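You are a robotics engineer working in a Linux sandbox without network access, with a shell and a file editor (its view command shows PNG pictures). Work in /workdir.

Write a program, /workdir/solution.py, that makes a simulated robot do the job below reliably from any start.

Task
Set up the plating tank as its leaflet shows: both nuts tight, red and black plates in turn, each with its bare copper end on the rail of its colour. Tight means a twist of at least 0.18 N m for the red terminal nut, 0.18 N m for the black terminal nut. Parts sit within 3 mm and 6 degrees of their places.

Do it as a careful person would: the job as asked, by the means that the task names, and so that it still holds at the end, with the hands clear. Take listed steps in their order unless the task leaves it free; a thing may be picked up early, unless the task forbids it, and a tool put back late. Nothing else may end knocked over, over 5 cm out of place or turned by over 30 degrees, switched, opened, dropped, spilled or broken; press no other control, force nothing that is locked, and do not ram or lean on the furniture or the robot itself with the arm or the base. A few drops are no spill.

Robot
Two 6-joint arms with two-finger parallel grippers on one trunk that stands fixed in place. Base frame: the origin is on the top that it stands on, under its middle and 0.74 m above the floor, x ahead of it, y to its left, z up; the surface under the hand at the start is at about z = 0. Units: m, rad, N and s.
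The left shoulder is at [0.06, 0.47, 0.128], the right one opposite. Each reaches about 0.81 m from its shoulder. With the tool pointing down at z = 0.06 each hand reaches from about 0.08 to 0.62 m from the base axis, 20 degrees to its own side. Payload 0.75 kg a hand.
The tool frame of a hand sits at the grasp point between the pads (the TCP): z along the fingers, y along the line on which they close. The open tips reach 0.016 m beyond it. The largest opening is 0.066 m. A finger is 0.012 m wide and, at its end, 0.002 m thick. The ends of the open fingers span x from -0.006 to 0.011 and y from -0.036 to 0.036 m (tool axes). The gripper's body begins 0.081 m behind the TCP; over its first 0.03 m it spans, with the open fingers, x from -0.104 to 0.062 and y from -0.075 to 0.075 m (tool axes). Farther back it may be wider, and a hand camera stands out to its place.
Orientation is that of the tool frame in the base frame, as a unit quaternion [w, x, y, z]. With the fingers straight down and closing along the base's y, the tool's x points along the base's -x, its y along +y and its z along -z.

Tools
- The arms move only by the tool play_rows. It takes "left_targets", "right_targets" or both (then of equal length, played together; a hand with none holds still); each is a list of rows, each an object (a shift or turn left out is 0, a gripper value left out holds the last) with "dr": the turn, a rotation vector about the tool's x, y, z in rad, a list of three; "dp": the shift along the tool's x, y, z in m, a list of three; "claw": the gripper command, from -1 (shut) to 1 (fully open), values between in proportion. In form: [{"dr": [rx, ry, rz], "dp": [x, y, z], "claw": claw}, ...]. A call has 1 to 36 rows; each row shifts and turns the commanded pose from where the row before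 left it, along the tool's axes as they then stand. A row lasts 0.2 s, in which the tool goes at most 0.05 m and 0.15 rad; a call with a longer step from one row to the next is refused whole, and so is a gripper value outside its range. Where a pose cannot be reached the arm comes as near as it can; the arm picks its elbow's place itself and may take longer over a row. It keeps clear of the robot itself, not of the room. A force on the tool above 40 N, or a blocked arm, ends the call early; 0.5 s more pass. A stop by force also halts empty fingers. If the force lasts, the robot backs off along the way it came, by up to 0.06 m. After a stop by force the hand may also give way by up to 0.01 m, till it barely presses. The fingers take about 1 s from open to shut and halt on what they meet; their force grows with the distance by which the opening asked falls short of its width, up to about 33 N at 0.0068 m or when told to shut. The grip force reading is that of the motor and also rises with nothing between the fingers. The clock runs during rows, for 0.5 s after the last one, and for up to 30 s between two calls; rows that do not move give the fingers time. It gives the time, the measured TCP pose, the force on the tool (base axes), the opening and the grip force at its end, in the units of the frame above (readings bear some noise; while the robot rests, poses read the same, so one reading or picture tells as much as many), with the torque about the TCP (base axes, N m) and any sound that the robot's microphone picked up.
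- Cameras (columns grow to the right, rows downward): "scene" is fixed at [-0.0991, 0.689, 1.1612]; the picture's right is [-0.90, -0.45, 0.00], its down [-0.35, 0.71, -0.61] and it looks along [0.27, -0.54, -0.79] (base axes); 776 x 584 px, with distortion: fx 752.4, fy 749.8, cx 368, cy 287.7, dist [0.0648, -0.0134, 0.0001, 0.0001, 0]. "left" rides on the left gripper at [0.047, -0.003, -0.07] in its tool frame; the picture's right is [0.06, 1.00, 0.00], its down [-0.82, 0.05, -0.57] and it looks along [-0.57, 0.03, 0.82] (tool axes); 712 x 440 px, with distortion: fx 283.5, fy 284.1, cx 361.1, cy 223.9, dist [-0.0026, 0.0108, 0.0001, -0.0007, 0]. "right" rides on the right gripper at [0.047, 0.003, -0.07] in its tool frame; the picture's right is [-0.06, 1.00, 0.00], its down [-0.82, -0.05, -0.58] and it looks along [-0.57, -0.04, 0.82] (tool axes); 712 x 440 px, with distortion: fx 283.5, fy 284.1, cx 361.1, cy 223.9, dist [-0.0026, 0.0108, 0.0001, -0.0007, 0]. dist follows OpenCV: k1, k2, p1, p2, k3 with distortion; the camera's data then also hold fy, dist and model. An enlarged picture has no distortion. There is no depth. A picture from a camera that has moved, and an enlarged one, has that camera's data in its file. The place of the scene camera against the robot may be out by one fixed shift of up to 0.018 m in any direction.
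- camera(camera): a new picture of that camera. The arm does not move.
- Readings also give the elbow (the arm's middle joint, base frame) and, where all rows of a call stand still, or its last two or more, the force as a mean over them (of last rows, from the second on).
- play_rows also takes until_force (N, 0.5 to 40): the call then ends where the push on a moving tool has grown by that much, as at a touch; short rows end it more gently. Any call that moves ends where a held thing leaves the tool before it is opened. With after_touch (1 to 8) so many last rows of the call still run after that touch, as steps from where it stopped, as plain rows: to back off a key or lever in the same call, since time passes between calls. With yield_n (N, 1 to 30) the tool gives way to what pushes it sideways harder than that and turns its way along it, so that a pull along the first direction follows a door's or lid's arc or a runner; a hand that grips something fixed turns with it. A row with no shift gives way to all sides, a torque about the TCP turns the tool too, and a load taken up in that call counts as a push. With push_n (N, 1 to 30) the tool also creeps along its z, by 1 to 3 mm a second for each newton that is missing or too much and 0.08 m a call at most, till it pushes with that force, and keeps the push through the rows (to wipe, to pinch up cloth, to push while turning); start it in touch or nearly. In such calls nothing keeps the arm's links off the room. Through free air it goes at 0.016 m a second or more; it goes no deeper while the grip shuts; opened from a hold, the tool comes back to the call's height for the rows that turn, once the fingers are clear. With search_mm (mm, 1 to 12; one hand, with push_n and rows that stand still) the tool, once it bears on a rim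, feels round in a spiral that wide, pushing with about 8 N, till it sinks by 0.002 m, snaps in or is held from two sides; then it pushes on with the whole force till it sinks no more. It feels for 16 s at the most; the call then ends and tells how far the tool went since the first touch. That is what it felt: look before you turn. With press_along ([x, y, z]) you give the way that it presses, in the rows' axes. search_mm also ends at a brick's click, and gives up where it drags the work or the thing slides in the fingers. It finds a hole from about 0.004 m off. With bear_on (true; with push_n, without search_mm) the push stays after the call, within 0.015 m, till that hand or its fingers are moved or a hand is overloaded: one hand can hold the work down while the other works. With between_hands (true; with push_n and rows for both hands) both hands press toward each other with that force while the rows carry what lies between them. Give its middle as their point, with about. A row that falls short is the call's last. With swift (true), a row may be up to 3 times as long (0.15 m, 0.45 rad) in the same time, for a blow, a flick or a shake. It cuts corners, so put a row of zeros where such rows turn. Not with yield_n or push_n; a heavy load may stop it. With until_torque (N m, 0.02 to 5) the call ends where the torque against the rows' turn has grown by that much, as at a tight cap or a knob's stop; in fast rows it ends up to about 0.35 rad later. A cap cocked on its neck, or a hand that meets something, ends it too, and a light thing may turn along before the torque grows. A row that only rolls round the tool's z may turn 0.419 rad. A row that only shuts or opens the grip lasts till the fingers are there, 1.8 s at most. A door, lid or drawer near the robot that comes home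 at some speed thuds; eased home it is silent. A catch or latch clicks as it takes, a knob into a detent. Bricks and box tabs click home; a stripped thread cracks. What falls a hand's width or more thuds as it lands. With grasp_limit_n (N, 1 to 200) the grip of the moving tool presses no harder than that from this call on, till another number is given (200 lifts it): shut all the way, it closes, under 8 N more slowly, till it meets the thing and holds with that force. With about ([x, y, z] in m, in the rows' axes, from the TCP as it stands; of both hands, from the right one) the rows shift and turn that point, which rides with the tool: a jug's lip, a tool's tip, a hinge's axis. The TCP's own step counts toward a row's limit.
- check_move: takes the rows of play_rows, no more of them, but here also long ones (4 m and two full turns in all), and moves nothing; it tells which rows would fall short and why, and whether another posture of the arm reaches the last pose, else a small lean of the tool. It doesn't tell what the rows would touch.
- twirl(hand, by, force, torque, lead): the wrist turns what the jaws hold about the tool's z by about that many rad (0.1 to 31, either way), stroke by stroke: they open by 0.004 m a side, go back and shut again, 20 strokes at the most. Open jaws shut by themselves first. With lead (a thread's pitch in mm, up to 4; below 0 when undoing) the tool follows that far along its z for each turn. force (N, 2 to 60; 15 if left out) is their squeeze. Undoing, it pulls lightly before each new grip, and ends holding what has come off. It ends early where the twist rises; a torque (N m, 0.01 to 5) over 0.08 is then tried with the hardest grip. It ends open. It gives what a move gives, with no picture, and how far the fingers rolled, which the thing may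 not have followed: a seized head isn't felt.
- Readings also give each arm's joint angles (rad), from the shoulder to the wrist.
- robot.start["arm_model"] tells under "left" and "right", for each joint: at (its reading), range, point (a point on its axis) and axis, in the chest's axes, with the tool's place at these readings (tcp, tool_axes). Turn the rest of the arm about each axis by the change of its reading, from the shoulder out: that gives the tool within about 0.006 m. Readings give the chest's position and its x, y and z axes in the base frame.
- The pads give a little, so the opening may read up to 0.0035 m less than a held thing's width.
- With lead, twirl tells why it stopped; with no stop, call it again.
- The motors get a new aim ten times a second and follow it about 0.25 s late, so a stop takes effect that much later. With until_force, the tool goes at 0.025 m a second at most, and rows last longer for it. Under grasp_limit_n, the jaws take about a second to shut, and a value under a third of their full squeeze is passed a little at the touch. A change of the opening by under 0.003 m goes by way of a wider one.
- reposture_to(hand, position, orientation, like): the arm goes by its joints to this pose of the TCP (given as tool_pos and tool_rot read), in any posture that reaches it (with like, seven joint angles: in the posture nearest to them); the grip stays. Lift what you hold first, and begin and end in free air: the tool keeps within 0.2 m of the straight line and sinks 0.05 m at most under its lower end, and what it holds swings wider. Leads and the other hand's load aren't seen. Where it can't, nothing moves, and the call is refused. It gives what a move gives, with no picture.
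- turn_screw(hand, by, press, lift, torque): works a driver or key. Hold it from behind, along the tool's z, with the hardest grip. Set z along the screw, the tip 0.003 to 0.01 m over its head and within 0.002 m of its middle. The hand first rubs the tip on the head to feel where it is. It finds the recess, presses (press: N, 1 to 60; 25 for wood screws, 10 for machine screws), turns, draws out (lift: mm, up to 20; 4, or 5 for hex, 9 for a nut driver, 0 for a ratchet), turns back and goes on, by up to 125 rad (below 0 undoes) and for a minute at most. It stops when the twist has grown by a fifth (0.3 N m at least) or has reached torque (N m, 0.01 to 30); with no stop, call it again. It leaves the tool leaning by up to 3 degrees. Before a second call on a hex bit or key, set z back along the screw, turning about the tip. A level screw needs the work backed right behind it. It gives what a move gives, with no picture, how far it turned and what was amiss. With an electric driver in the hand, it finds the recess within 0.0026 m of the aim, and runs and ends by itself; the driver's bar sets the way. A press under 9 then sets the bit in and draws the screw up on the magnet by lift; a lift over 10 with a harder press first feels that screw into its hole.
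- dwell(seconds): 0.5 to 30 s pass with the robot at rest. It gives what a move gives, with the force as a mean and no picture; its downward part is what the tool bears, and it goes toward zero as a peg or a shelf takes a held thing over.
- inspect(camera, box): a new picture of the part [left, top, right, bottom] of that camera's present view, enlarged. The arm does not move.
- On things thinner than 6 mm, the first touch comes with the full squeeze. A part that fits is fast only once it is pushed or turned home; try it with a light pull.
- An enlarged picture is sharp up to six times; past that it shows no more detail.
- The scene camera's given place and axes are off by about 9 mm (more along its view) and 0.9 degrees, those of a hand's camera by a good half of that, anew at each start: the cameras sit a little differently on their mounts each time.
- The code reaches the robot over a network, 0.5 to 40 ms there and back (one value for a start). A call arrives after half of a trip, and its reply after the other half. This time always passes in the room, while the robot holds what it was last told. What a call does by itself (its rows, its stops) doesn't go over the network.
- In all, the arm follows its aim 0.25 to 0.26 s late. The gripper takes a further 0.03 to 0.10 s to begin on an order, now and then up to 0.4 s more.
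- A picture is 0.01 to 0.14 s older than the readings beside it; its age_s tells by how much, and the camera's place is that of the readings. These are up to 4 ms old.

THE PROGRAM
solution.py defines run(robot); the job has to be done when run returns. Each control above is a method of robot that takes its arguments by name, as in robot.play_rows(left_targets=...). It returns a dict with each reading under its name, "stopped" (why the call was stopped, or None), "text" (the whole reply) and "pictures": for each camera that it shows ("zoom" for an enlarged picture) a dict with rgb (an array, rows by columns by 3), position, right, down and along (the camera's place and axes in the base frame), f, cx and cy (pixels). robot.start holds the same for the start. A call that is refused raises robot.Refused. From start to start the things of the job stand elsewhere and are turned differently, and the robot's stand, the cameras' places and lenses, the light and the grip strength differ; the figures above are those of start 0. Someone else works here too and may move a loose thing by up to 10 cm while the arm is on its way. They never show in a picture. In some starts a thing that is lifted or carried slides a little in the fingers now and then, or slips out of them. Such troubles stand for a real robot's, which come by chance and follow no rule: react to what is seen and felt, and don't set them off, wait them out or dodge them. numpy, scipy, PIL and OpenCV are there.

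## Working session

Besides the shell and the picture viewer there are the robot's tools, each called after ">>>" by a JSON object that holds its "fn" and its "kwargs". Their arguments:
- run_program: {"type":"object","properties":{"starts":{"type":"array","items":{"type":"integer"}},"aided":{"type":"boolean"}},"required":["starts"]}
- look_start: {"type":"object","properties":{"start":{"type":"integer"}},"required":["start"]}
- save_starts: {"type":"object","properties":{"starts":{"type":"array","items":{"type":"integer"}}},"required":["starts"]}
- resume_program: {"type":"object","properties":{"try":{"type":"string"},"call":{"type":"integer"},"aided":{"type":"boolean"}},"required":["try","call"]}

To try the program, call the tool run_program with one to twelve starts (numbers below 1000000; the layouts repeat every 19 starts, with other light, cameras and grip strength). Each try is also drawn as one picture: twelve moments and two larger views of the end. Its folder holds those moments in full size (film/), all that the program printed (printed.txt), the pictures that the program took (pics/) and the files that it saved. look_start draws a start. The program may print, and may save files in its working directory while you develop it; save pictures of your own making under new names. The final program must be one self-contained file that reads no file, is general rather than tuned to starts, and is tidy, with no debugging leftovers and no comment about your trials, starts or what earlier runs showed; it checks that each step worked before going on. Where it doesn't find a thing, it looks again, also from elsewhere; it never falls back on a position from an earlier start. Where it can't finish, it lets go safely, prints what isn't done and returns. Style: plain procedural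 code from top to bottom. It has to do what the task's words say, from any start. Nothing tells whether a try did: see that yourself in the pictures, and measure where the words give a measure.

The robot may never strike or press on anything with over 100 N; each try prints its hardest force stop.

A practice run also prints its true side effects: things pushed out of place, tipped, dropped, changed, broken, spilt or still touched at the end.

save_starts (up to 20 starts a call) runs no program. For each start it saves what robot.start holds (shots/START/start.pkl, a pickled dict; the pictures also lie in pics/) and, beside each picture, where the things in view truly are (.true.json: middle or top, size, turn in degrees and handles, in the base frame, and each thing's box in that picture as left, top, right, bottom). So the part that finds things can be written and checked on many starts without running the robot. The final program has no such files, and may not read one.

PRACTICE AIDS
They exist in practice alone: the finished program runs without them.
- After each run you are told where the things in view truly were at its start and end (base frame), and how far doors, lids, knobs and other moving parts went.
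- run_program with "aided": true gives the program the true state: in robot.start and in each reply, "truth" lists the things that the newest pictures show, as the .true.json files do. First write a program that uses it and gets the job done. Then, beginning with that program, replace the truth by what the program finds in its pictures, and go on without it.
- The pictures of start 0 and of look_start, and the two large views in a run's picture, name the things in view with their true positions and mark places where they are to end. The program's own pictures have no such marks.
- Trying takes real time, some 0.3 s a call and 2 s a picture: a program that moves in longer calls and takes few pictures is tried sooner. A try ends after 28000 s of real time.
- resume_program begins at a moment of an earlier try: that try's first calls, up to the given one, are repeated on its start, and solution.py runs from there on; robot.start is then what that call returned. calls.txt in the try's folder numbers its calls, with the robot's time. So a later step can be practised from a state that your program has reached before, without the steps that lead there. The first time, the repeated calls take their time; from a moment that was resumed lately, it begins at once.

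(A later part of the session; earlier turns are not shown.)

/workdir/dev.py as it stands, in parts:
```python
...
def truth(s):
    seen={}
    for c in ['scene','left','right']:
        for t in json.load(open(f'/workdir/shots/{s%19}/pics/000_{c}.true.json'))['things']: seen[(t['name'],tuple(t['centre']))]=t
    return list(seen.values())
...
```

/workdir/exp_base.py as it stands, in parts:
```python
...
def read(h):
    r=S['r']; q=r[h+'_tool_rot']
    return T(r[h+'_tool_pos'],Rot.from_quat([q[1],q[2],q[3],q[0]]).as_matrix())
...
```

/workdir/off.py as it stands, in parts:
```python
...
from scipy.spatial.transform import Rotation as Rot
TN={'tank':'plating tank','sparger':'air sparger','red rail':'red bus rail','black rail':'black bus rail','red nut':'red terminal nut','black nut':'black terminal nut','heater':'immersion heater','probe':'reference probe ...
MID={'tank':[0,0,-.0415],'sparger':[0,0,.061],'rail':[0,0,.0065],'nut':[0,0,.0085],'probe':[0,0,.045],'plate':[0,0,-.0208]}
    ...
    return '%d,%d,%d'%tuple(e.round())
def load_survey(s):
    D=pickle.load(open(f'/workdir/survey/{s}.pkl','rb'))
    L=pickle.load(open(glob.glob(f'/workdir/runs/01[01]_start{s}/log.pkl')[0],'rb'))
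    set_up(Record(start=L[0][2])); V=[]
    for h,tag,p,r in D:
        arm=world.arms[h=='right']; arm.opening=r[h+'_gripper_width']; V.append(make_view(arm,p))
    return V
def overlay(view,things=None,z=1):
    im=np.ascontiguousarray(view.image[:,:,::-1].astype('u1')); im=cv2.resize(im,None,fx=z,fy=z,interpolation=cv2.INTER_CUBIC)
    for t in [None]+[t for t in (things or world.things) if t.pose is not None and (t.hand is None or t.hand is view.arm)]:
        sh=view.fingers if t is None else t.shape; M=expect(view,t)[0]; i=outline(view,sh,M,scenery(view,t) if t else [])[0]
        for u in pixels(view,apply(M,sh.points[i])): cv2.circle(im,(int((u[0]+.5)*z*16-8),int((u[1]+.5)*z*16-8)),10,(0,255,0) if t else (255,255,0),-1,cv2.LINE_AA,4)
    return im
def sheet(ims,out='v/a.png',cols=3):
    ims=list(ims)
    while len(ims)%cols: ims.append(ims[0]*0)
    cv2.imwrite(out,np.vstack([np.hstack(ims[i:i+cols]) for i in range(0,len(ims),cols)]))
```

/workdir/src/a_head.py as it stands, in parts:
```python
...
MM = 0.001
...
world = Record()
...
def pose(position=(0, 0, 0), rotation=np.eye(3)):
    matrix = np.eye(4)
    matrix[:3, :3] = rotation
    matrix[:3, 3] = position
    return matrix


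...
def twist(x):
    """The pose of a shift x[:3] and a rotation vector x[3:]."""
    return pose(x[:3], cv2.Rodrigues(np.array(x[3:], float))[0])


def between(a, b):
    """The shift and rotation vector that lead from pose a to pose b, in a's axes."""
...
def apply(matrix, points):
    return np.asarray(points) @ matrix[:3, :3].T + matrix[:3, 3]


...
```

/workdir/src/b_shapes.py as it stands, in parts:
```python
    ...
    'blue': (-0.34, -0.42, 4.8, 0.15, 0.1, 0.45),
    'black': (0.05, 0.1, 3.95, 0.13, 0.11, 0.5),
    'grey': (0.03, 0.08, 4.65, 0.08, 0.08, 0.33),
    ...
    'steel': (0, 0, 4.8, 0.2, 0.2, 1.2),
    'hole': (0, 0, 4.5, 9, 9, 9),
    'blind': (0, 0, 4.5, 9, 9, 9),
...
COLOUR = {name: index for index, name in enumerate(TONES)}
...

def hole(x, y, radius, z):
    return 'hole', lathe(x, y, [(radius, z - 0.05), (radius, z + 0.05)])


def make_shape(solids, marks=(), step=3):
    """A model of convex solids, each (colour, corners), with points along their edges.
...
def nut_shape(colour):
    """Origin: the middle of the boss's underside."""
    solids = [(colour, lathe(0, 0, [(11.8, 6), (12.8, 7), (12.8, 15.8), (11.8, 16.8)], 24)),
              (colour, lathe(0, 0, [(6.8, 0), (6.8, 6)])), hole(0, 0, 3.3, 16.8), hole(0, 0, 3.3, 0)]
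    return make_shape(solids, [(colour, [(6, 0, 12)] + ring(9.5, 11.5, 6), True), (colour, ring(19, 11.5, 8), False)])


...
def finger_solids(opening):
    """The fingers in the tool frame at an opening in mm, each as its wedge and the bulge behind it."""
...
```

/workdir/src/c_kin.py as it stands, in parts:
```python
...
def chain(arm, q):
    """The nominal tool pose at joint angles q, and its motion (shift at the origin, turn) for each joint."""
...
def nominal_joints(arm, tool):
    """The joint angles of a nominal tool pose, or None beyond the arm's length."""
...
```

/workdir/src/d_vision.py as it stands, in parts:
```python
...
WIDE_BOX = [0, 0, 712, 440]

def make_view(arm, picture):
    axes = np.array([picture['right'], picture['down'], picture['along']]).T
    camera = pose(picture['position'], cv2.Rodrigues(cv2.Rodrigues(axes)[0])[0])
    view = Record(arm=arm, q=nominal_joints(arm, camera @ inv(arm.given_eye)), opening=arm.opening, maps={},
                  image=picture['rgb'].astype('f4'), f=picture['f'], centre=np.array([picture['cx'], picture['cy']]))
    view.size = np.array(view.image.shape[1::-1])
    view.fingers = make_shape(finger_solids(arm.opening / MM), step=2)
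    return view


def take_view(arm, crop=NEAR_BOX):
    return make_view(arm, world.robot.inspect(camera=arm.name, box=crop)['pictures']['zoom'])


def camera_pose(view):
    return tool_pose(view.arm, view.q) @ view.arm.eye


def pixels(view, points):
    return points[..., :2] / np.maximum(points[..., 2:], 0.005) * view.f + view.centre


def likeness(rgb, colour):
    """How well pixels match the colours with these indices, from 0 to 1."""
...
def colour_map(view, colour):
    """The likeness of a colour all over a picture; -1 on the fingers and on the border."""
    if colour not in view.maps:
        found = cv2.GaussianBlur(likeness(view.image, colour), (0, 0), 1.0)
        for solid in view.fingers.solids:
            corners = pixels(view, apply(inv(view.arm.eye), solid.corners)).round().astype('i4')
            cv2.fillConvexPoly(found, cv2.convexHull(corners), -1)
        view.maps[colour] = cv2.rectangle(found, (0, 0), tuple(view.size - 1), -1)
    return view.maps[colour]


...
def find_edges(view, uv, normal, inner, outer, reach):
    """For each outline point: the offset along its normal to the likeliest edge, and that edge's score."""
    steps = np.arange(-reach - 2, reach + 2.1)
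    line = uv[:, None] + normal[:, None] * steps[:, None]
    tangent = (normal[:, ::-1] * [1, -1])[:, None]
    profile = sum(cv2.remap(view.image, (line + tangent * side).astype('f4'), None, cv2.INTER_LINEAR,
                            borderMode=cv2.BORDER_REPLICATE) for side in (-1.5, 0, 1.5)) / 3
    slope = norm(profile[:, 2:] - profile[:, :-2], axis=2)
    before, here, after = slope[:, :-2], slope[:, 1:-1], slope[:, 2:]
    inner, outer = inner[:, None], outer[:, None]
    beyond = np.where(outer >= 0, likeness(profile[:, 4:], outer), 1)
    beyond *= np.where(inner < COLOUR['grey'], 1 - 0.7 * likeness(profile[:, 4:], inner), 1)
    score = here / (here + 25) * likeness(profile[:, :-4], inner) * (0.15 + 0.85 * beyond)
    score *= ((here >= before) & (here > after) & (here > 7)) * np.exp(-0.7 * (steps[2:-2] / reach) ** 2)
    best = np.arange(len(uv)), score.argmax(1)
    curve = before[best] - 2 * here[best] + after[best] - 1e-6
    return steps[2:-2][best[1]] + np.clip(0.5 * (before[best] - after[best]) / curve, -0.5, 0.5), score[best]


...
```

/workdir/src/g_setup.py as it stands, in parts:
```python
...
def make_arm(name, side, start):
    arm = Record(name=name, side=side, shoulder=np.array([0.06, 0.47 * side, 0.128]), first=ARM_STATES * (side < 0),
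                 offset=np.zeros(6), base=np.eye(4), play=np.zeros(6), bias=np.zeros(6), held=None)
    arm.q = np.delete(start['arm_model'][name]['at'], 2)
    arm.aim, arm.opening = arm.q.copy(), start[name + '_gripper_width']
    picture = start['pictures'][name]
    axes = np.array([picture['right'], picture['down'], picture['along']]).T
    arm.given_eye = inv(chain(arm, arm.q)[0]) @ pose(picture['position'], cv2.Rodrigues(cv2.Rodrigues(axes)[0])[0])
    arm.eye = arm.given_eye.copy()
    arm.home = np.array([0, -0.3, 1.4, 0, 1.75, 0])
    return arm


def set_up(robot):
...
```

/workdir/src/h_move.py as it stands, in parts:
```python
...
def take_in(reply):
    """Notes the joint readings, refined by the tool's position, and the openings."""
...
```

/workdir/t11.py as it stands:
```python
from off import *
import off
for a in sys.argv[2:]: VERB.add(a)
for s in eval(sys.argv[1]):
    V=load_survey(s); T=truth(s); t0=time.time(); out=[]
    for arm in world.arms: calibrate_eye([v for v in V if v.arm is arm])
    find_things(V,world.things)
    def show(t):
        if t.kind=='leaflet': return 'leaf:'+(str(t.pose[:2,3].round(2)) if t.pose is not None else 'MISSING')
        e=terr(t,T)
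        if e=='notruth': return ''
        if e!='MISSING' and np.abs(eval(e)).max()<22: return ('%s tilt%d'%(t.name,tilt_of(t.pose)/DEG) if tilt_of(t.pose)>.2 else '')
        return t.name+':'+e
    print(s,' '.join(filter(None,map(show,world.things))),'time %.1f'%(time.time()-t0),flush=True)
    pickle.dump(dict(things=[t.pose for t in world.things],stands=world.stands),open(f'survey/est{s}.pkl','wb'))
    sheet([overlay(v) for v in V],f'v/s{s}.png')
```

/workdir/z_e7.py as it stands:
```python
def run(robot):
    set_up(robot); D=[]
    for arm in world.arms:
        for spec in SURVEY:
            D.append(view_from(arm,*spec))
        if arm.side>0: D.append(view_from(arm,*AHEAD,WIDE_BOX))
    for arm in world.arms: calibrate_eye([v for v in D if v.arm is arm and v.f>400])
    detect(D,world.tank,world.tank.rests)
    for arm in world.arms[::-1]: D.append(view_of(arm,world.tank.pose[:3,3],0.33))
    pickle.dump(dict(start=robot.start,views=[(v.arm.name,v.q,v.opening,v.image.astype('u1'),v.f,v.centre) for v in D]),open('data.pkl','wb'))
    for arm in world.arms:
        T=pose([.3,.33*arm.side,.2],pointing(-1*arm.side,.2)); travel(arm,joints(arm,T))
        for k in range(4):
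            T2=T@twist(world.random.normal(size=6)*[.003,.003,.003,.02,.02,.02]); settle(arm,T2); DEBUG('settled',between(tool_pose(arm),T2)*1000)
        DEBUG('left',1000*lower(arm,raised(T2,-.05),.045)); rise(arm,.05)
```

```bash
cd /workdir; cut -c1-150 runs/012_start6/debug.txt | sed 's/  */ /g' | head -58; head -c 600 runs/012_start6/calls.txt; ls runs/012_start6
```

```text
follow right [-19. -2. 4.7 18.6 3.8 -10. ] [-1. -1. 1. -1. 1. -1.] [0. 0. 0. 0. 0. 0.]
follow left [ 4.5 -0.2 0.6 -6.6 -0.4 -0.7] [ 1. 1. -1. 1. -1. 1.] [0. 0. 0. 0. 0. 0.]
follow left [-9.4 2.5 -0.3 14.7 -1.7 -2.3] [-1. -1. 1. 1. 1. -1.] [-4.5 0.2 -0.6 6.6 0.4 0.7]
follow left [-17.8 -7. 11.8 7.3 -1.8 -9.1] [-1. -1. 1. 1. 1. -1.] [ 4.9 -2.3 -0.3 -8.1 2.1 3. ]
follow left [ 7.8 -1.5 1.3 3.4 -3.4 8.4] [ 1. 1. -1. -1. 1. -1.] [ 22.7 4.7 -12. -15.4 3.9 12.1]
follow left [ 29.5 -2.9 -0.9 -27.9 8.8 15.9] [ 1. -1. 1. -1. -1. -1.] [ 14.9 6.2 -13.4 -18.8 7.3 3.6]
follow left [-44. 6.6 1.9 33. -6.5 -30. ] [-1. 1. -1. 1. 1. 1.] [-14.5 9.2 -12.5 9.1 -1.5 -12.2]
follow right [ 23. 1.9 -1.7 -25.4 -3.8 5.2] [ 1. 1. -1. 1. -1. 1.] [ 19. 2. -4.7 -18.6 -3.8 10. ]
follow right [-5.6 -3.5 3.3 10.3 -8.2 5.1] [-1. -1. 1. 1. 1. -1.] [-4. 0.1 -2.9 6.8 -0. 4.8]
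follow right [-16.6 -4.2 7.7 14.2 0.7 -6.6] [-1. -1. 1. 1. 1. -1.] [ 1.6 3.6 -6.2 -3.5 8.2 -0.3]
follow right [-0.7 5.8 0.4 6.8 -1.3 -3.1] [ 1. 1. -1. -1. 1. -1.] [ 18.2 7.7 -13.9 -17.7 7.4 6.3]
cand tank 0.99 0.0 0.88 0.92 2.04 1.59 [ 0.3 -0. 0.1]
cand tank 0.99 0.0 0.88 0.92 2.04 2.14 [ 0.3 -0. 0.1]
cand tank 0.99 0.0 0.88 0.92 2.04 2.2 [ 0.2 -0. 0.1]
cand tank 0.99 0.0 0.88 0.92 2.04 5.96 [ 0.3 -0. 0.1]
cand tank 0.99 0.0 0.88 0.92 2.04 3.67 [ 0.3 -0. 0.1]
cand tank 0.99 0.0 0.96 1.0 1.58 1.98 [ 0.3 -0. 0.1]
found tank 0.95 1.0 1.58
track tank left 0.92 2.04 2.04 [ 1. -11. -5. -33. 29. -50.] [26. 21. 16. 50. 47. 66.]
track tank left 0.74 0.15 7.65 [-8. 5. 3. 7. 0. 1.] [6. 3. 3. 9. 8. 9.]
track tank left 0.79 1.47 6.67 [ 5. -14. -18. -52. -14. 33.] [ 5. 6. 8. 23. 11. 19.]
track tank right 0.67 0.78 22.46 [ -3. 2. 1. -36. 6. -5.] [ 5. 3. 3. 10. 8. 15.]
follow right [ 30.5 10.3 -27.5 -35.3 18.9 15.7] [ 1. 1. -1. 1. -1. -1.] [ 18.9 1.9 -14.3 -24.4 8.7 9.5]
follow right [-34.4 -14.6 29.3 33.4 -15.6 -21. ] [-1. -1. 1. 1. 1. 1.] [-11.6 -8.4 13.2 10.9 -10.2 -6.3]
follow left [ 30.9 -9.5 2. -27.7 -4.6 16.8] [ 1. 1. -1. 1. -1. 1.] [ 29.4 2.6 -14.4 -24. 5. 17.8]
follow left [-10.1 7.6 -6.2 13.7 -4.5 -9.1] [-1. -1. 1. -1. -1. -1.] [ -1.5 12.1 -16.4 3.7 9.6 0.9]
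follow left [-5.5 -5.1 5. 5.8 -2.4 -7.9] [-1. -1. -1. 1. 1. -1.] [ 8.6 4.5 -10.2 -10. 14.1 10.1]
follow left [ 8.3 3.2 2.5 -5.8 5.8 8.1] [ 1. 1. -1. -1. 1. 1.] [ 14.2 9.6 -15.2 -15.8 16.5 18. ]
follow left [-3.9 -0.2 -2.2 2. 5. 4.1] [-1. -1. -1. 1. -1. -1.] [ 5.9 6.4 -17.7 -10.1 10.7 9.9]
follow left [ 4.4 -4.4 -1.2 -1.4 -5.5 2.1] [ 1. -1. 1. -1. -1. -1.] [ 9.8 6.6 -15.5 -12.1 5.8 5.8]
follow left [-3.2 4.7 -2.2 0.1 7. -5.9] [-1. 1. 1. 1. 1. -1.] [ 5.4 11. -14.3 -10.7 11.2 3.7]
settled [ 0.9 0.5 -0.6 4.7 7.9 -2.5]
follow left [-1.7 -2.4 1.8 3.4 0.8 -1.2] [ 1. -1. 1. 1. -1. 1.] [ 8.6 6.3 -12.1 -10.7 4.2 9.6]
follow left [ 2.7 -1.5 0.7 2.4 -7.2 0.8] [ 1. 1. -1. -1. -1. 1.] [ 10.3 8.7 -13.9 -14.1 3.4 10.8]
follow left [-5.2 4.7 -0.8 -3.3 -0.4 0. ] [-1. 1. -1. -1. 1. 1.] [ 7.5 10.1 -14.6 -16.6 10.6 9.9]
follow left [ 2.9 0.2 -0.3 -0.5 2.5 0. ] [ 1. -1. -1. 1. 1. 1.] [ 12.8 5.4 -13.8 -13.2 11.1 9.9]
follow left [-2.8 -2.2 -0.4 3.3 -1.6 0. ] [-1. -1. -1. 1. -1. 1.] [ 9.9 5.3 -13.5 -12.7 8.6 9.9]
settled [-0.4 0.4 0.9 -0.7 -5.2 4. ]
follow left [ 6.3 -1.2 2.8 -5.9 -6.4 -1.9] [ 1. 1. 1. -1. -1. -1.] [ 12.7 7.5 -13.2 -16. 10.2 9.9]
follow left [-0.5 3.3 -0.9 0.3 8.2 0.1] [-1. 1. -1. 1. 1. 1.] [ 6.3 8.7 -16. -10.1 16.6 11.8]
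follow left [-0.4 -3.4 -0.6 0.7 0.5 3. ] [-1. -1. -1. 1. -1. 1.] [ 6.8 5.5 -15.1 -10.4 8.5 11.6]
follow left [ 0.7 -2.6 0.5 -0.3 0.8 -3.9] [ 1. 1. 1. -1. -1. -1.] [ 7.2 8.8 -14.5 -11.2 8. 8.6]
follow left [-0.2 3.6 0.1 -0.1 1.2 0.1] [ 1. 1. 1. -1. -1. 1.] [ 6.6 11.4 -14.9 -10.8 7.2 12.5]
settled [ 0.3 -0.1 -1.2 2.6 4.8 -0.1]
follow left [-4.7 0.4 -2.3 0.9 -1.7 -3.7] [-1. -1. 1. 1. 1. 1.] [ 6.8 7.8 -15.1 -10.7 6. 12.3]
follow left [-4.4 -4.9 -0.2 5.2 0.6 3.3] [ 1. -1. 1. 1. 1. 1.] [ 11.5 7.4 -12.8 -11.6 7.6 16. ]
follow left [ 6.6 4.4 -0.2 -7.9 1.9 1.3] [ 1. 1. 1. -1. 1. -1.] [ 15.9 12.4 -12.6 -16.8 7. 12.6]
follow left [-3.2 2.5 0.8 3.5 -4. -2.7] [-1. -1. 1. 1. -1. -1.] [ 9.3 7.9 -12.4 -8.9 5.1 11.3]
follow left [ 0.9 -2.6 0.2 2.2 -1.8 1.3] [ 1. -1. 1. -1. 1. 1.] [ 12.5 5.5 -13.2 -12.3 9.1 13.9]
settled [-0.5 -0.6 0.5 0. -4.3 0.8]
follow left [ 8.4 1. -1.7 -6.8 -1.9 3.7] [ 1. 1. 1. -1. -1. -1.] [ 11.6 8.1 -13.4 -14.6 10.8 12.6]
follow left [-3. 1.3 -3.5 2.5 4.3 -1.4] [-1. 1. 1. 1. -1. -1.] [ 3.3 7.1 -11.7 -7.8 12.7 8.9]
lower 40.91 [0.2 0.2 1. ]
follow left [ 0. 0.2 4.3 -1.1 -5.3 0. ] [ 1. 1. 1. -1. -1. -1.] [ 6.2 5.8 -8.2 -10.3 8.4 10.3]
lower 36.82 [ 0.1 0.2 -1.3]
follow left [ 2.6 -1.7 -1.9 -0.2 2.2 0.5] [ 1. 1. 1. 1. -1. -1.] [ 6.2 5.6 -12.6 -9.2 13.8 10.3]
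lower 32.73 [-0.4 -0.6 1. ]
follow left [ 1.2 -3.6 4.5 2.3 -2.2 -0.5] [-1. 1. 1. 1. -1. -1.] [ 3.6 7.3 -10.6 -9. 11.6 9.8]
1 4.7 s play_rows
2 11.9 s play_rows
3 11.9 s inspect
4 14.7 s play_rows
5 14.7 s inspect
6 18.1 s play_rows
7 18.1 s inspect
8 25.9 s play_rows
9 31.2 s play_rows
10 31.3 s inspect
11 37.3 s play_rows
12 37.3 s inspect
13 44.9 s play_rows
14 52.6 s play_rows
15 55.6 s play_rows
16 55.6 s inspect
17 58.4 s play_rows
18 58.4 s inspect
19 61.8 s play_rows
20 61.8 s inspect
21 69.7 s play_rows
22 75.0 s play_rows
23 75.0 s inspect
24 81.4 s play_rows
25 81.5 s inspect
26 89.3 s play_rows
27 91.8 s play_rows
28 99.6 s play_rows
29 102.9 s play_rows
30 102.9 s inspect
31 106.7 s play_rows
32 107.6 calls.txt
data.pkl
debug.txt
film
film.png
pics
printed.txt
solution.py
```

```bash
cd /workdir; cat > t15.py <<'E'
from off import *
for s in (3,6):
    L=pickle.load(open(glob.glob(f'/workdir/runs/01[01]_start{s}/log.pkl')[0],'rb')); set_up(Record(start=L[0][2]))
    last=None
    for n,kw,r in L:
        if n=='inspect':
            arm=world.arms[kw['camera']=='right']; p=r['pictures']['zoom']; axes=np.array([p['right'],p['down'],p['along']]).T
            qc=nominal_joints(arm,pose(p['position'],cv2.Rodrigues(cv2.Rodrigues(axes)[0])[0])@inv(arm.given_eye))
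            take_in(last); w=last[arm.name+'_tool_rot']; qt=nominal_joints(arm,pose(last[arm.name+'_tool_pos'],Rot.from_quat([*w[1:],w[0]]).as_matrix()))
            print(((np.delete(last[arm.name+'_joint angles'],2)-qc)*1e3).round(1),((arm.q-qc)*1e3).round(1),((qt-qc)*1e3).round(1))
        if 'left_tool_pos' in r: last=r
print(last['text'][:900])
E
python t15.py | sed 's/  */ /g'; ls runs/00[6-9]_*/log.pkl; sed -n 1,40p e5.py
```

```text
[-1.7 -1.9 5.4 3.4 -0.3 -3.8] [-2.9 -2.7 5.1 2.8 -0.1 -3.8] [-2.1 -1.9 3.9 1.4 1.2 -1.5]
[-3.8 -0.9 2.3 2. 0.8 -3.2] [-3.8 -1.4 2.5 2. 1.2 -3.2] [-2.2 -0.3 1. -0.2 2.8 -2.1]
[-0.3 -3.3 5.3 2.1 -1.8 1.1] [ 0.7 -3.6 4.7 2.6 -1.9 1.1] [ 0.8 -3.7 4.7 2.5 -1.9 2.3]
[ 4.6 3.3 -4.7 -2.7 2. 4.5] [ 3.2 2.9 -5.3 -3.4 1.8 4.5] [ 4. 3.4 -6.3 -5. 2.8 5.6]
[ 5.1 1.5 -2.3 -2.9 -1.2 5.5] [ 5.2 0.2 -2.7 -2.7 -0.6 5.5] [ 5.4 0.7 -3.3 -2.9 0.2 5.5]
[ 2.7 -2.2 1.6 -1.5 -2.9 1. ] [ 2.7 -2.2 2.3 -1.6 -2.4 1. ] [ 2.9 -1.8 1.8 -2. -1.8 2.5]
[ 0.5 -3.9 4.1 0.4 -2.4 1.9] [ 0.3 -3.6 3.8 0.3 -2.8 1.9] [ 1. -2.6 2.6 -0.5 -1.3 1.5]
[ 4. 0.4 -0. -0.2 -0.5 4.5] [ 4.2 0.5 0.2 -0. -0.4 4.5] [ 3.8 0.3 0.3 0.7 -0.7 4.8]
[ 4. -6.3 8.3 -0.9 -3.4 2. ] [ 2.7 -6.7 8. -1.5 -3.4 2. ] [ 2.6 -5.4 6.2 -1.4 -1.1 2.3]
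[ 1.1 -5.4 7.9 0.7 -3. -0.8] [ 0.1 -6.2 6.7 0.2 -3.2 -0.8] [ 0.8 -4.3 4.7 -0.5 -0.4 1.6]
t: 27.3
left_tool_pos: [0.2497, 0.4204, 0.2995]
left_tool_rot: [0.0, 0.001, 1.0, -0.007]
left_wrist_force: [3.9, 0.3, 1.9]
left_torque: [0.08, 0.04, -0.09]
left_gripper_width: 0.066
left_finger_force: 0.0
left_joint angles: [0.243, -0.508, 0.0, 1.808, 0.014, 1.84, 0.244]
left_elbow: [-0.0299, 0.4939, 0.4167]
right_tool_pos: [0.2506, -0.4192, 0.2998]
right_tool_rot: [0.001, 0.002, 1.0, 0.01]
right_wrist_force: [4.5, 2.0, 5.0]
right_torque: [0.04, 0.14, -0.09]
right_gripper_width: 0.0659
right_finger_force: 0.1
right_joint angles: [0.243, -0.506, 0.0, 1.805, 0.019, 1.836, 0.25]
right_elbow: [-0.0285, -0.4918, 0.4198]
right joints allow a turn about the tool's z of: [2.793, -3.142]
chest position: [-0.0001, 0.0001, 0.128]
chest axes: [[1.0, 0.0, 0.0], [0.0, 1.0, 0.0], [0.0, 0.0, 1.0]]
runs/006_start5/log.pkl
runs/007_start11/log.pkl
runs/008_start11/log.pkl
runs/008_start30/log.pkl
runs/009_start11/log.pkl
runs/009_start5/log.pkl
def main(robot):
    rows=[]
    for h,B in (('left',T([.25,.2,.2],down(0))),('left',T([.38,.08,.2],down(0,10))),('right',T([.3,-.25,.2],down(0)))):
        jmove(h,B); q=ik(h,B); play(h,[B]*3)
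        per=np.array([24,28,32,20,22,26])
        for i in range(64):
            tri=abs(((i/per+.75)%1)*4-2)-1
            play(h,[fk(h,q+tri*.028)])
        for i in range(4): call('dwell',seconds=1)
        for d in (.05,-.05,.01,-.01):
            play(h,[fk(h,q+d)]*2); 
            for i in range(4): play(h,[fk(h,q+d)])
        jmove(h,T([.25,.35*SIDE[h],.25],down(0)))
```

```bash
cd /workdir; cat > t15.py <<'E'
from off import *
for f in ['runs/010_start3','runs/009_start5','runs/008_start30']:
    L=pickle.load(open(f+'/log.pkl','rb')); set_up(Record(start=L[0][2])); print(f,len(L)); k=0
    last=None; prev=None
    for n,kw,r in L:
        if n in('inspect','start'):
          for h in ([kw['camera']] if n=='inspect' else ['left','right']):
            if h=='scene': continue
            if n=='start': last=r
            arm=world.arms[h=='right']; p=r['pictures']['zoom' if n=='inspect' else h]; axes=np.array([p['right'],p['down'],p['along']]).T
            C=pose(p['position'],cv2.Rodrigues(cv2.Rodrigues(axes)[0])[0]); take_in(last); k+=1
            if k<12: print(n,h,(between(chain(arm,arm.q)[0]@arm.given_eye,C)*1e3).round(1),p.get('age_s'),[x for x in r if x not in('pictures','text')][:3] if k==3 else '')
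        if n=='dwell' and k<40: take_in(r); print('dwell',(world.arms[0].q*1e3).round(1),r['left_tool_pos']); k+=4
        if 'left_tool_pos' in r: last=r
print(L[0][2]['arm_model']['left']['at'],L[0][2]['left_joint angles'],L[0][2]['pictures']['left'])
E
python t15.py | sed 's/  */ /g'
```

```text
runs/010_start3 14
start left [-0.2 -0.1 0.1 -0.2 0.4 -0.5] 0.09 
start right [ 0.1 -0.1 -0.1 1.3 -0.3 0.2] 0.078 
inspect left [-0. -0.9 -0.8 -0. -1.8 -2. ] 0.1 ['stopped', '1.50 times; it has an f, cx and cy of its own']
inspect left [-0.2 -0.8 -0.5 -1.1 -1.5 -1. ] 0.089 
inspect left [ 0.8 -0.1 -0.6 2.3 -0.4 -1.3] 0.099 
inspect right [ 0.1 0.9 0.6 1.7 -0.9 -1.7] 0.099 
inspect right [ 0.4 0.7 0.9 1.1 -1.7 -1.9] 0.098 
runs/009_start5 274
start left [ 0. -0.3 0. 1.2 0. 1.6] 0.045 
start right [-0. -0. -0. 0.2 0.2 -0.4] 0.034 
dwell [ 950.5 -67.3 1762.9 8.7 1448.5 970. ] [0.2541, 0.1953, 0.1942]
dwell [ 949.7 -67.6 1763.9 9.4 1448. 970. ] [0.2541, 0.1955, 0.194]
dwell [ 949.6 -67.1 1764.4 9.4 1448.1 970. ] [0.2541, 0.1956, 0.1937]
dwell [ 949.5 -67.1 1765. 9.3 1447.8 970. ] [0.2541, 0.1957, 0.1935]
dwell [ 929.4 482.6 1024.3 -127.3 1538.5 944. ] [0.3857, 0.0762, 0.188]
dwell [ 929.3 483. 1024.6 -127.3 1538.7 944. ] [0.3857, 0.0763, 0.1877]
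dwell [ 929. 483.5 1024.7 -127. 1538.4 944. ] [0.3858, 0.0763, 0.1874]
dwell [ 928.8 483.8 1024.9 -127.1 1538.4 944. ] [0.3859, 0.0764, 0.1872]
dwell [ 562.2 -440.6 1931.4 2.1 1651.2 562. ] [0.25, 0.3498, 0.2489]
dwell [ 562.2 -441.3 1931.9 2.1 1650.4 562. ] [0.25, 0.3498, 0.2489]
runs/008_start30 151
start left [-0.2 -0.3 -0. -0.4 -0.2 0.2] 0.038 
start right [-0.2 -0.2 0.1 -0.3 -0.8 -0.7] 0.027 
inspect left [-0. -0.3 0. 1. -0.1 1.3] 0.037 ['stopped', '1.21 times; it has an f, cx and cy of its own', 'truth']
inspect left [-0.6 0.2 0.4 1. 0.4 1. ] 0.031 
inspect left [-0.6 0.8 0.5 3.2 1.1 1.2] 0.025 
inspect left [-0.3 0.3 0.9 1.7 -0.2 1. ] 0.026 
inspect left [-0.6 0.6 0.7 2.2 -0.1 1.4] 0.018 
inspect left [-0.6 0.5 0.1 2.1 -0.2 2.1] 0.036 
inspect left [ 0.6 0.4 0.5 -0.3 -3. 0.9] 0.04 
inspect left [ 1. 0.2 0.8 0.8 -1.7 -0.4] 0.033 
inspect left [ 0.5 -0.2 0.1 -0.3 -1.3 1.5] 0.028 
[0.92939, 0.43092, 0.0, 0.92886, 0.00157, 1.80432, 0.92345] [0.929, 0.431, 0.0, 0.929, 0.002, 1.805, 0.923] {'position': array([0.293 , 0.0908, 0.3096]), 'right': array([-0.0558, 0.9982, 0.0183]), 'down': array([0.8242, 0.0357, 0.5653]), 'along': array([ 0.5636, 0.0467, -0.8247]), 'f': 283.5, 'cx': 361.1, 'cy': 223.9, 'fy': 284.1, 'dist': array([-0.0026, 0.0108, 0.0001, -0.0007, 0. ]), 'model': 'radial', 'age_s': 0.038}
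```

```bash
cd /workdir; cat > t15.py <<'E'
from off import *
L=pickle.load(open('runs/009_start5/log.pkl','rb')); set_up(Record(start=L[0][2])); arm=world.arms[0]
r=L[0][2]; w=r['left_tool_rot']; C=pose(r['left_tool_pos'],Rot.from_quat([*w[1:],w[0]]).as_matrix()); A=[];Q=[]
for n,kw,r in L[1:70]:
    if n!='play_rows' or 'left_targets' not in kw: continue
    for row in kw['left_targets']: C=C@twist(np.r_[row['dp'],row['dr']])
    take_in(r); A.append(nominal_joints(arm,C)); Q.append(arm.q.copy())
A=np.array(A)[2:]*1e3; Q=np.array(Q)[2:]*1e3; m=A.mean(0); A-=m; Q-=m
im=np.full((700,1800,3),255,'u1')
for j in range(6):
    ox,oy=150+j%3*600+150,175+j//3*350; P=np.c_[ox+A[:,j]*8,oy-(Q[:,j]-A[:,j]-(Q[:,j]-A[:,j]).mean())*10].astype('i4')
    for k in range(-15,16,5): cv2.line(im,(ox-280,oy+k*10),(ox+280,oy+k*10),(220,220,220))
    cv2.polylines(im,[P],False,(200,0,0),1,cv2.LINE_AA)
    for p in P: cv2.circle(im,tuple(p),3,(0,0,255),-1)
cv2.imwrite('v/a.png',im)
E
python t15.py
```

```text
(no output)
```

View /workdir/v/a.png

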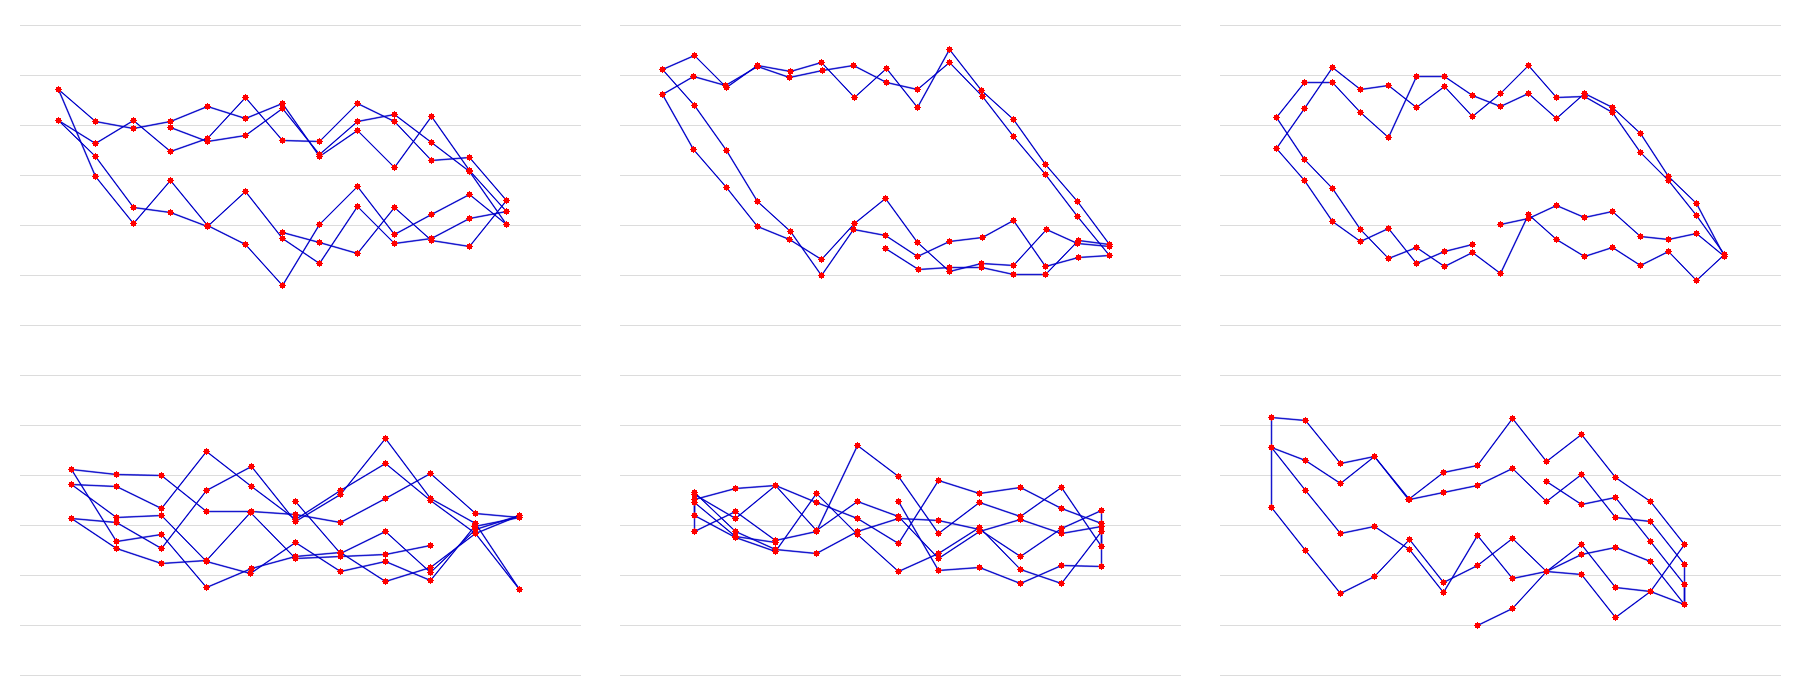

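```bash
cd /workdir; cat > t15.py <<'E'
from off import *
from scipy.optimize import least_squares
for f in ['runs/008_start30','runs/008_start11']:
    L=pickle.load(open(f+'/log.pkl','rb')); set_up(Record(start=L[0][2])); arm=world.arms[0]; D=[]
    for n,kw,r in L:
        if n=='inspect' and kw['camera']=='left':
            p=r['pictures']['zoom']; axes=np.array([p['right'],p['down'],p['along']]).T
            C=pose(p['position'],cv2.Rodrigues(cv2.Rodrigues(axes)[0])[0]); take_in(last); w=last['left_tool_rot']
            D.append((arm.q.copy(),C,pose(last['left_tool_pos'],Rot.from_quat([*w[1:],w[0]]).as_matrix()),lastn))
        if 'left_tool_pos' in r: last=r; lastn=(n,len(kw.get('left_targets',[])))
    print(f,len(D))
    for mode in ('eye','base+eye','off+eye'):
        def res(x): return np.array([between(twist(x[6:]*(mode=='base+eye'))@chain(arm,q+x[6:]*(mode=='off+eye'))[0]@arm.given_eye@twist(x[:6]),C) for q,C,T,_ in D])
        o=least_squares(lambda x:np.r_[(res(x)*[1,1,1,.3,.3,.3]).ravel(),x*1e-3],np.zeros(12)); print(mode,(o.x*1e3).round(1),(res(o.x).std(0)*1e3).round(2))
    print('tool vs chain',(np.array([between(chain(arm,q)[0],T) for q,C,T,_ in D]).std(0)*1e3).round(2))
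for q,C,T,n in D[:14]: print(q.round(2),((nominal_joints(arm,C@inv(arm.given_eye))-q)*1e3).round(1),n)
E
python t15.py | sed 's/  */ /g'
```

```text
runs/008_start30 30
eye [-0. 0.1 0.3 0.8 -0.4 0.9 0. 0. 0. 0. 0. 0. ] [0.45 0.36 0.3 1.13 1.05 0.76]
base+eye [ 0.1 0.4 0.6 1.4 -1.2 0.8 -0.4 0. -0.2 1.1 -1.1 0.4] [0.19 0.16 0.18 0.53 0.7 0.63]
off+eye [ 0. 0.4 0.5 1.5 -0. -0.7 2. -0.1 0.1 -1.6 0.5 0.5] [0.2 0.16 0.17 0.55 0.77 0.68]
tool vs chain [0. 0. 0. 0.84 0.91 0.93]
runs/008_start11 30
eye [ 0.1 0. 0.1 -0.1 -0.5 0.5 0. 0. 0. 0. 0. 0. ] [0.32 0.27 0.28 0.97 1. 0.92]
base+eye [ 0.1 0.4 0.2 -0.5 -1.1 -0.2 -0.7 0.5 -0.2 1.5 0.5 -0.2] [0.15 0.16 0.19 0.47 0.54 0.71]
off+eye [ 0.1 0.5 0.1 -0.4 -0.7 -0.7 1.1 -0. 1.2 -0.2 0.3 0.2] [0.14 0.17 0.18 0.5 0.56 0.74]
tool vs chain [0. 0. 0. 1.05 1.01 0.86]
[1.16 0.21 1.39 0. 1.52 1.16] [ 0.8 -0.2 1. -0.8 -0.7 0.1] ('play_rows', 2)
[ 1.17 0.19 1.37 -0. 1.6 0.38] [ 0.1 0.7 -0. 0.4 -0.4 -0.3] ('play_rows', 2)
[ 1.16 0.2 1.41 0. 1.52 -0.41] [ 1.4 1.7 -1.1 0.1 1.1 1.2] ('play_rows', 2)
[ 1.12 0.2 1.4 0.12 1.32 -0.47] [ 1.6 1.9 -2. -0.1 1.7 -0.5] ('play_rows', 2)
[ 1.1 0.22 1.46 0.27 0.99 -0.57] [ 0.2 0.1 -1.7 0.5 3.3 0.4] ('play_rows', 2)
[ 1.27 0.22 1.48 -0.11 1.02 0.25] [ 0.3 0.9 -1.5 0.9 2.1 -0.5] ('play_rows', 2)
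[1.09 0.14 1.58 0.23 1.05 2.57] [ 1.5 -0.9 2.2 -2. -0.1 1.5] ('play_rows', 2)
[ 1.17 0.27 1.23 -0. 1.64 2.74] [ 0.3 -1.4 2.1 -0.4 1.1 -0.3] ('play_rows', 2)
[1.17 0.25 1.4 0. 1.5 1.95] [ 0.6 -1.7 3. -1.2 -0.5 0. ] ('play_rows', 2)
[0.93 0.47 1. 0.37 1.92 1.01] [ 0.8 -0.8 2. -1. -0.9 0.5] ('play_rows', 2)
[ 1.44 0.13 1.52 -0.35 1.46 1.48] [ 1. -1.3 0.9 0.2 1.6 -1.8] ('play_rows', 2)
[ 1.14 0.16 1.52 -0. 1.46 -1.83] [ 2.5 1. -1. -0.1 2.8 0.4] ('play_rows', 2)
[ 1.16 0.4 1.1 -0. 1.64 -1.11] [ 1.5 1.4 -1.5 1.1 3.2 1.4] ('play_rows', 2)
[ 1.16 0.32 1.31 0. 1.52 -0.44] [ 0.7 1.1 -0.2 1.6 0.9 0.5] ('play_rows', 2)
```

```bash
cd /workdir; export OMP_NUM_THREADS=1 OPENBLAS_NUM_THREADS=1; df -h . | tail -1; ls runs/012_start6/pics | head -5; python - <<'E'
p='src/d_vision.py'; s=open(p).read()
a=s.index("def make_view"); b=s.index("def camera_pose")
s=s[:a]+'''def take_view(arm, crop=WIDE_BOX):
    picture = world.robot.inspect(camera=arm.name, box=crop)['pictures']['zoom']
    return Record(arm=arm, q=arm.q, image=picture['rgb'].astype('f4'), size=np.array(picture['rgb'].shape[1::-1]),
                  f=picture['f'], centre=np.array([picture['cx'], picture['cy']]), maps={},
                  fingers=make_shape(finger_solids(arm.opening / MM), step=2))


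'''+s[b:]
open(p,'w').write(s)
p='src/g_setup.py'; s=open(p).read()
s=s.replace("arm.given_eye = inv","arm.eye = inv").replace("    arm.eye = arm.given_eye.copy()\n","").replace("held=None)","held=None, synced=False)")
open(p,'w').write(s)
p='off.py'; s=open(p).read()
s=s.replace("def load_survey(s):","""def mkview(arm,q,opening,im,f,c): return Record(arm=arm,q=q,image=im.astype('f4'),size=np.array(im.shape[1::-1]),f=f,centre=np.array(c),maps={},fingers=make_shape(finger_solids(opening/MM),step=2))
def load_new(d):
    D=pickle.load(open(d+'/data.pkl','rb')); set_up(Record(start=D['start']))
    return [mkview(world.arms[v[0]=='right'],*v[1:]) for v in D['views']]
def load_survey(s):""")
s=s.replace("V.append(make_view(arm,p))","axes=np.array([p['right'],p['down'],p['along']]).T; V.append(mkview(arm,nominal_joints(arm,pose(p['position'],cv2.Rodrigues(cv2.Rodrigues(axes)[0])[0])@inv(arm.eye)),arm.opening,p['rgb'],p['f'],(p['cx'],p['cy'])))")
open(p,'w').write(s)
p='t11.py'; s=open(p).read()
s=s.replace("V=load_survey(s);","V=load_survey(s) if s<19 else load_new(f'runs/012_start{s-19}');").replace("if v.arm is arm]","if v.arm is arm and v.f>400]")
s=s.replace("sheet([overlay(v) for v in V],f'v/s{s}.png')","sheet([cv2.resize(overlay(v),(534,330),interpolation=cv2.INTER_AREA) for v in V],f'v/s{s}.png',4 if s>18 else 3)")
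open(p,'w').write(s)
E
python t11.py "[22,25]+list(range(0,15,2))" > /tmp/a.txt 2>&1 & python t11.py "list(range(1,19,2))+[16,18]" > /tmp/b.txt 2>&1; wait; cat /tmp/a.txt /tmp/b.txt | sort -n
```

```text
/dev/vda        252G  2.2G   80G   3% /
000_left.json
000_left.png
000_right.json
000_right.png
000_scene.json
0 leaf:[0.19 0.2 ] red nut:-24,-16,1 black nut:-20,-23,1 time 10.4
1 leaf:[ 0.32 -0.12] time 10.7
2 leaf:MISSING time 11.0
3 black plate 2:MISSING black plate 3:MISSING leaf:MISSING black nut:MISSING time 13.5
4 leaf:MISSING black nut:MISSING time 11.8
5 leaf:MISSING black nut:MISSING time 13.6
6 leaf:[ 0.49 -0.05] black nut:-170,-622,1 time 9.2
7 black rail:-6,23,2 leaf:[0.21 0.16] time 8.2
8 leaf:[ 0.41 -0.08] time 12.5
9 tank:-14,34,0 leaf:[0.2  0.35] black nut:MISSING time 12.4
10 leaf:[0.21 0.2 ] time 14.6
11 leaf:[0.47 0.03] red nut tilt90 black nut tilt45 time 9.5
12 leaf:[0.16 0.21] time 14.0
13 leaf:[0.21 0.21] time 10.2
14 leaf:[ 0.48 -0.12] red nut tilt90 black nut:MISSING time 17.9
15 red plate 4:MISSING leaf:[ 0.27 -0.37] black nut:109,-183,3 time 11.5
16 leaf:[ 0.47 -0.25] time 27.9
17 leaf:MISSING black nut tilt45 time 13.5
18 leaf:[ 0.54 -0.27] time 18.7
22 leaf:[0.42 0.02] time 23.7
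25 leaf:[ 0.49 -0.05] time 19.8
```

```bash
cd /workdir; export OMP_NUM_THREADS=1 OPENBLAS_NUM_THREADS=1; cat > t16.py <<'E'
from off import *
ims=[]
for s in [3,4,5,9,14,15,25,11,17,8]:
    V=load_survey(s) if s<19 else load_new(f'runs/012_start{s-19}'); T=truth(s)
    c=[x for x in T if x['name']=='black terminal nut']
    if not c: continue
    for v in V:
        u=pixels(v,apply(inv(camera_pose(v)),c[0]['centre']))
        if (u>10).all() and (u<v.size-10).all() and v.f>400:
            a=cv2.getRectSubPix(v.image,(110,110),tuple(u.astype(float)))[:,:,::-1]; m=cv2.getRectSubPix(colour_map(v,COLOUR['black']),(110,110),tuple(u.astype(float)))
            if (m<0).mean()>.6: continue
            im=cv2.resize(np.hstack([a,np.dstack([m.clip(0,1)*255,m.clip(0,1)*255,abs(m)*255])]).astype('u1'),None,fx=1.6,fy=1.6); cv2.putText(im,f"{s} tilt{c[0]['tilt']}",(3,14),0,.5,(0,255,255),1); ims.append(im)
sheet(ims,cols=5)
E
python t16.py
```

```text
(no output)
```

View /workdir/v/a.png

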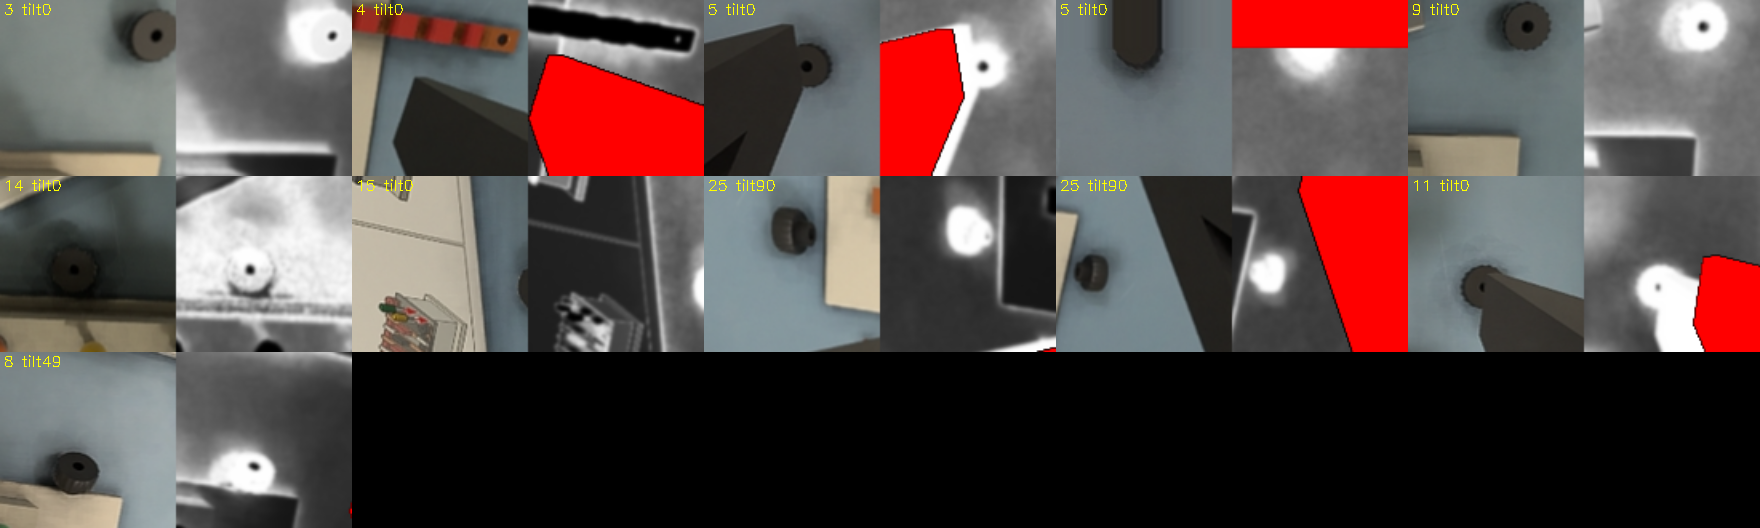

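```bash
cd /workdir; export OMP_NUM_THREADS=1 OPENBLAS_NUM_THREADS=1; python - <<'E'
p='src/b_shapes.py'; s=open(p).read()
s=s.replace("'black': (0.05, 0.1, 3.95, 0.13, 0.11, 0.5)","'black': (0.06, 0.11, 3.95, 0.085, 0.09, 0.5)")
s=s.replace("    'hole': (0","    'pit': (0, 0, 4.5, 9, 9, 9),\n    'hole': (0")
s=s.replace("""def hole(x, y, radius, z):
    return 'hole', lathe""","""def hole(x, y, radius, z, look='hole'):
    return look, lathe""")
s=s.replace("hole(0, 0, 3.3, 16.8), hole(0, 0, 3.3, 0)]","hole(0, 0, 3.3, 16.8, 'pit'), hole(0, 0, 3.3, 0, 'pit')]")
open(p,'w').write(s)
p='src/d_vision.py'; s=open(p).read()
s=s.replace("found = cv2.GaussianBlur(likeness(view.image, colour), (0, 0), 1.0)","found = cv2.GaussianBlur(likeness(cv2.GaussianBlur(view.image, (0, 0), 0.7), colour), (0, 0), 0.8)")
s=s.replace("""    score = here / (here + 25)""","""    beyond *= (inner != COLOUR['pit']) | (profile[:, :-4].sum(2) < 0.8 * profile[:, 4:].sum(2))
    score = here / (here + 25)""").replace("(0.15 + 0.85 * beyond)","(0.15 * (inner != COLOUR['pit']) + 0.85 * beyond)")
open(p,'w').write(s)
E
python t11.py "[22,25,6,14,8,0]" > /tmp/a.txt 2>&1 & python t11.py "[3,9,5,11,17,2,13,16]" > /tmp/b.txt 2>&1; wait; cat /tmp/a.txt /tmp/b.txt | sort -n
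```

```text
0 leaf:[0.19 0.2 ] red nut:-23,-16,1 black nut:-20,-22,1 time 14.6
2 leaf:MISSING time 17.3
3 black plate 2:MISSING black plate 3:MISSING leaf:MISSING black nut:MISSING time 14.6
5 leaf:[0.53 0.16] time 15.6
6 leaf:[ 0.48 -0.05] black nut tilt90 time 14.9
8 leaf:[ 0.42 -0.08] time 18.3
9 leaf:[0.2  0.31] time 19.1
11 leaf:[0.15 0.24] red nut tilt90 black nut tilt46 time 15.4
13 leaf:[0.21 0.19] time 12.0
14 leaf:MISSING red nut tilt89 black nut:207,-452,5 time 17.1
16 leaf:[0.14 0.22] time 14.9
17 tank:-26,11,0 leaf:[0.21 0.16] black nut:69,-283,-6 time 15.9
22 leaf:[0.42 0.02] time 34.4
25 leaf:[ 0.48 -0.05] black nut tilt89 time 22.0
```

```bash
cd /workdir; export OMP_NUM_THREADS=1 OPENBLAS_NUM_THREADS=1; python t11.py "[3]" cand | grep "black nut" | cut -c1-150 | head -7;  python t11.py "[14]" cand | grep "black nut" | cut -c1-150 | head -7; python -c "
from dev import *
for s in (3,14): print([t['centre'] for t in truth(s) if t['name']=='black terminal nut'])"
```

```text
cand black nut 0.86 47.0 0.328 0.478 0.053 0.224 [ 0.462 -0.057  0.006]
cand black nut 0.85 90.0 0.291 0.435 0.048 0.15 [ 0.48  -0.06   0.015]
cand black nut 0.844 90.0 0.252 0.374 0.041 0.536 [ 0.458 -0.066  0.015]
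cand black nut 0.839 90.0 0.361 0.562 0.058 0.276 [ 0.459 -0.06   0.015]
cand black nut 0.835 90.0 0.307 0.507 0.055 0.267 [ 0.476 -0.057  0.015]
cand black nut 0.826 47.0 0.248 0.384 0.044 0.149 [ 0.441 -0.068  0.006]
cand black nut 0.817 90.0 0.279 0.404 0.043 0.153 [ 0.436 -0.072  0.015]
cand black nut 0.843 0.0 0.428 0.487 0.048 0.053 [ 0.513 -0.299  0.003]
cand black nut 0.838 0.0 0.443 0.556 0.054 0.754 [ 0.512 -0.286  0.003]
cand black nut 0.834 47.0 0.503 0.658 0.064 0.043 [ 0.52  -0.3    0.006]
cand black nut 0.82 47.0 0.319 0.436 0.043 0.067 [ 0.519 -0.294  0.006]
cand black nut 0.814 47.0 0.4 0.576 0.063 0.22 [ 0.497 -0.298  0.006]
cand black nut 0.812 90.0 0.301 0.473 0.051 0.041 [ 0.493 -0.297  0.015]
cand black nut 0.795 90.0 0.463 0.759 0.082 0.098 [ 0.517 -0.297  0.015]
[[0.127, 0.109, 0.009]]
[[0.304, 0.153, 0.009]]
```

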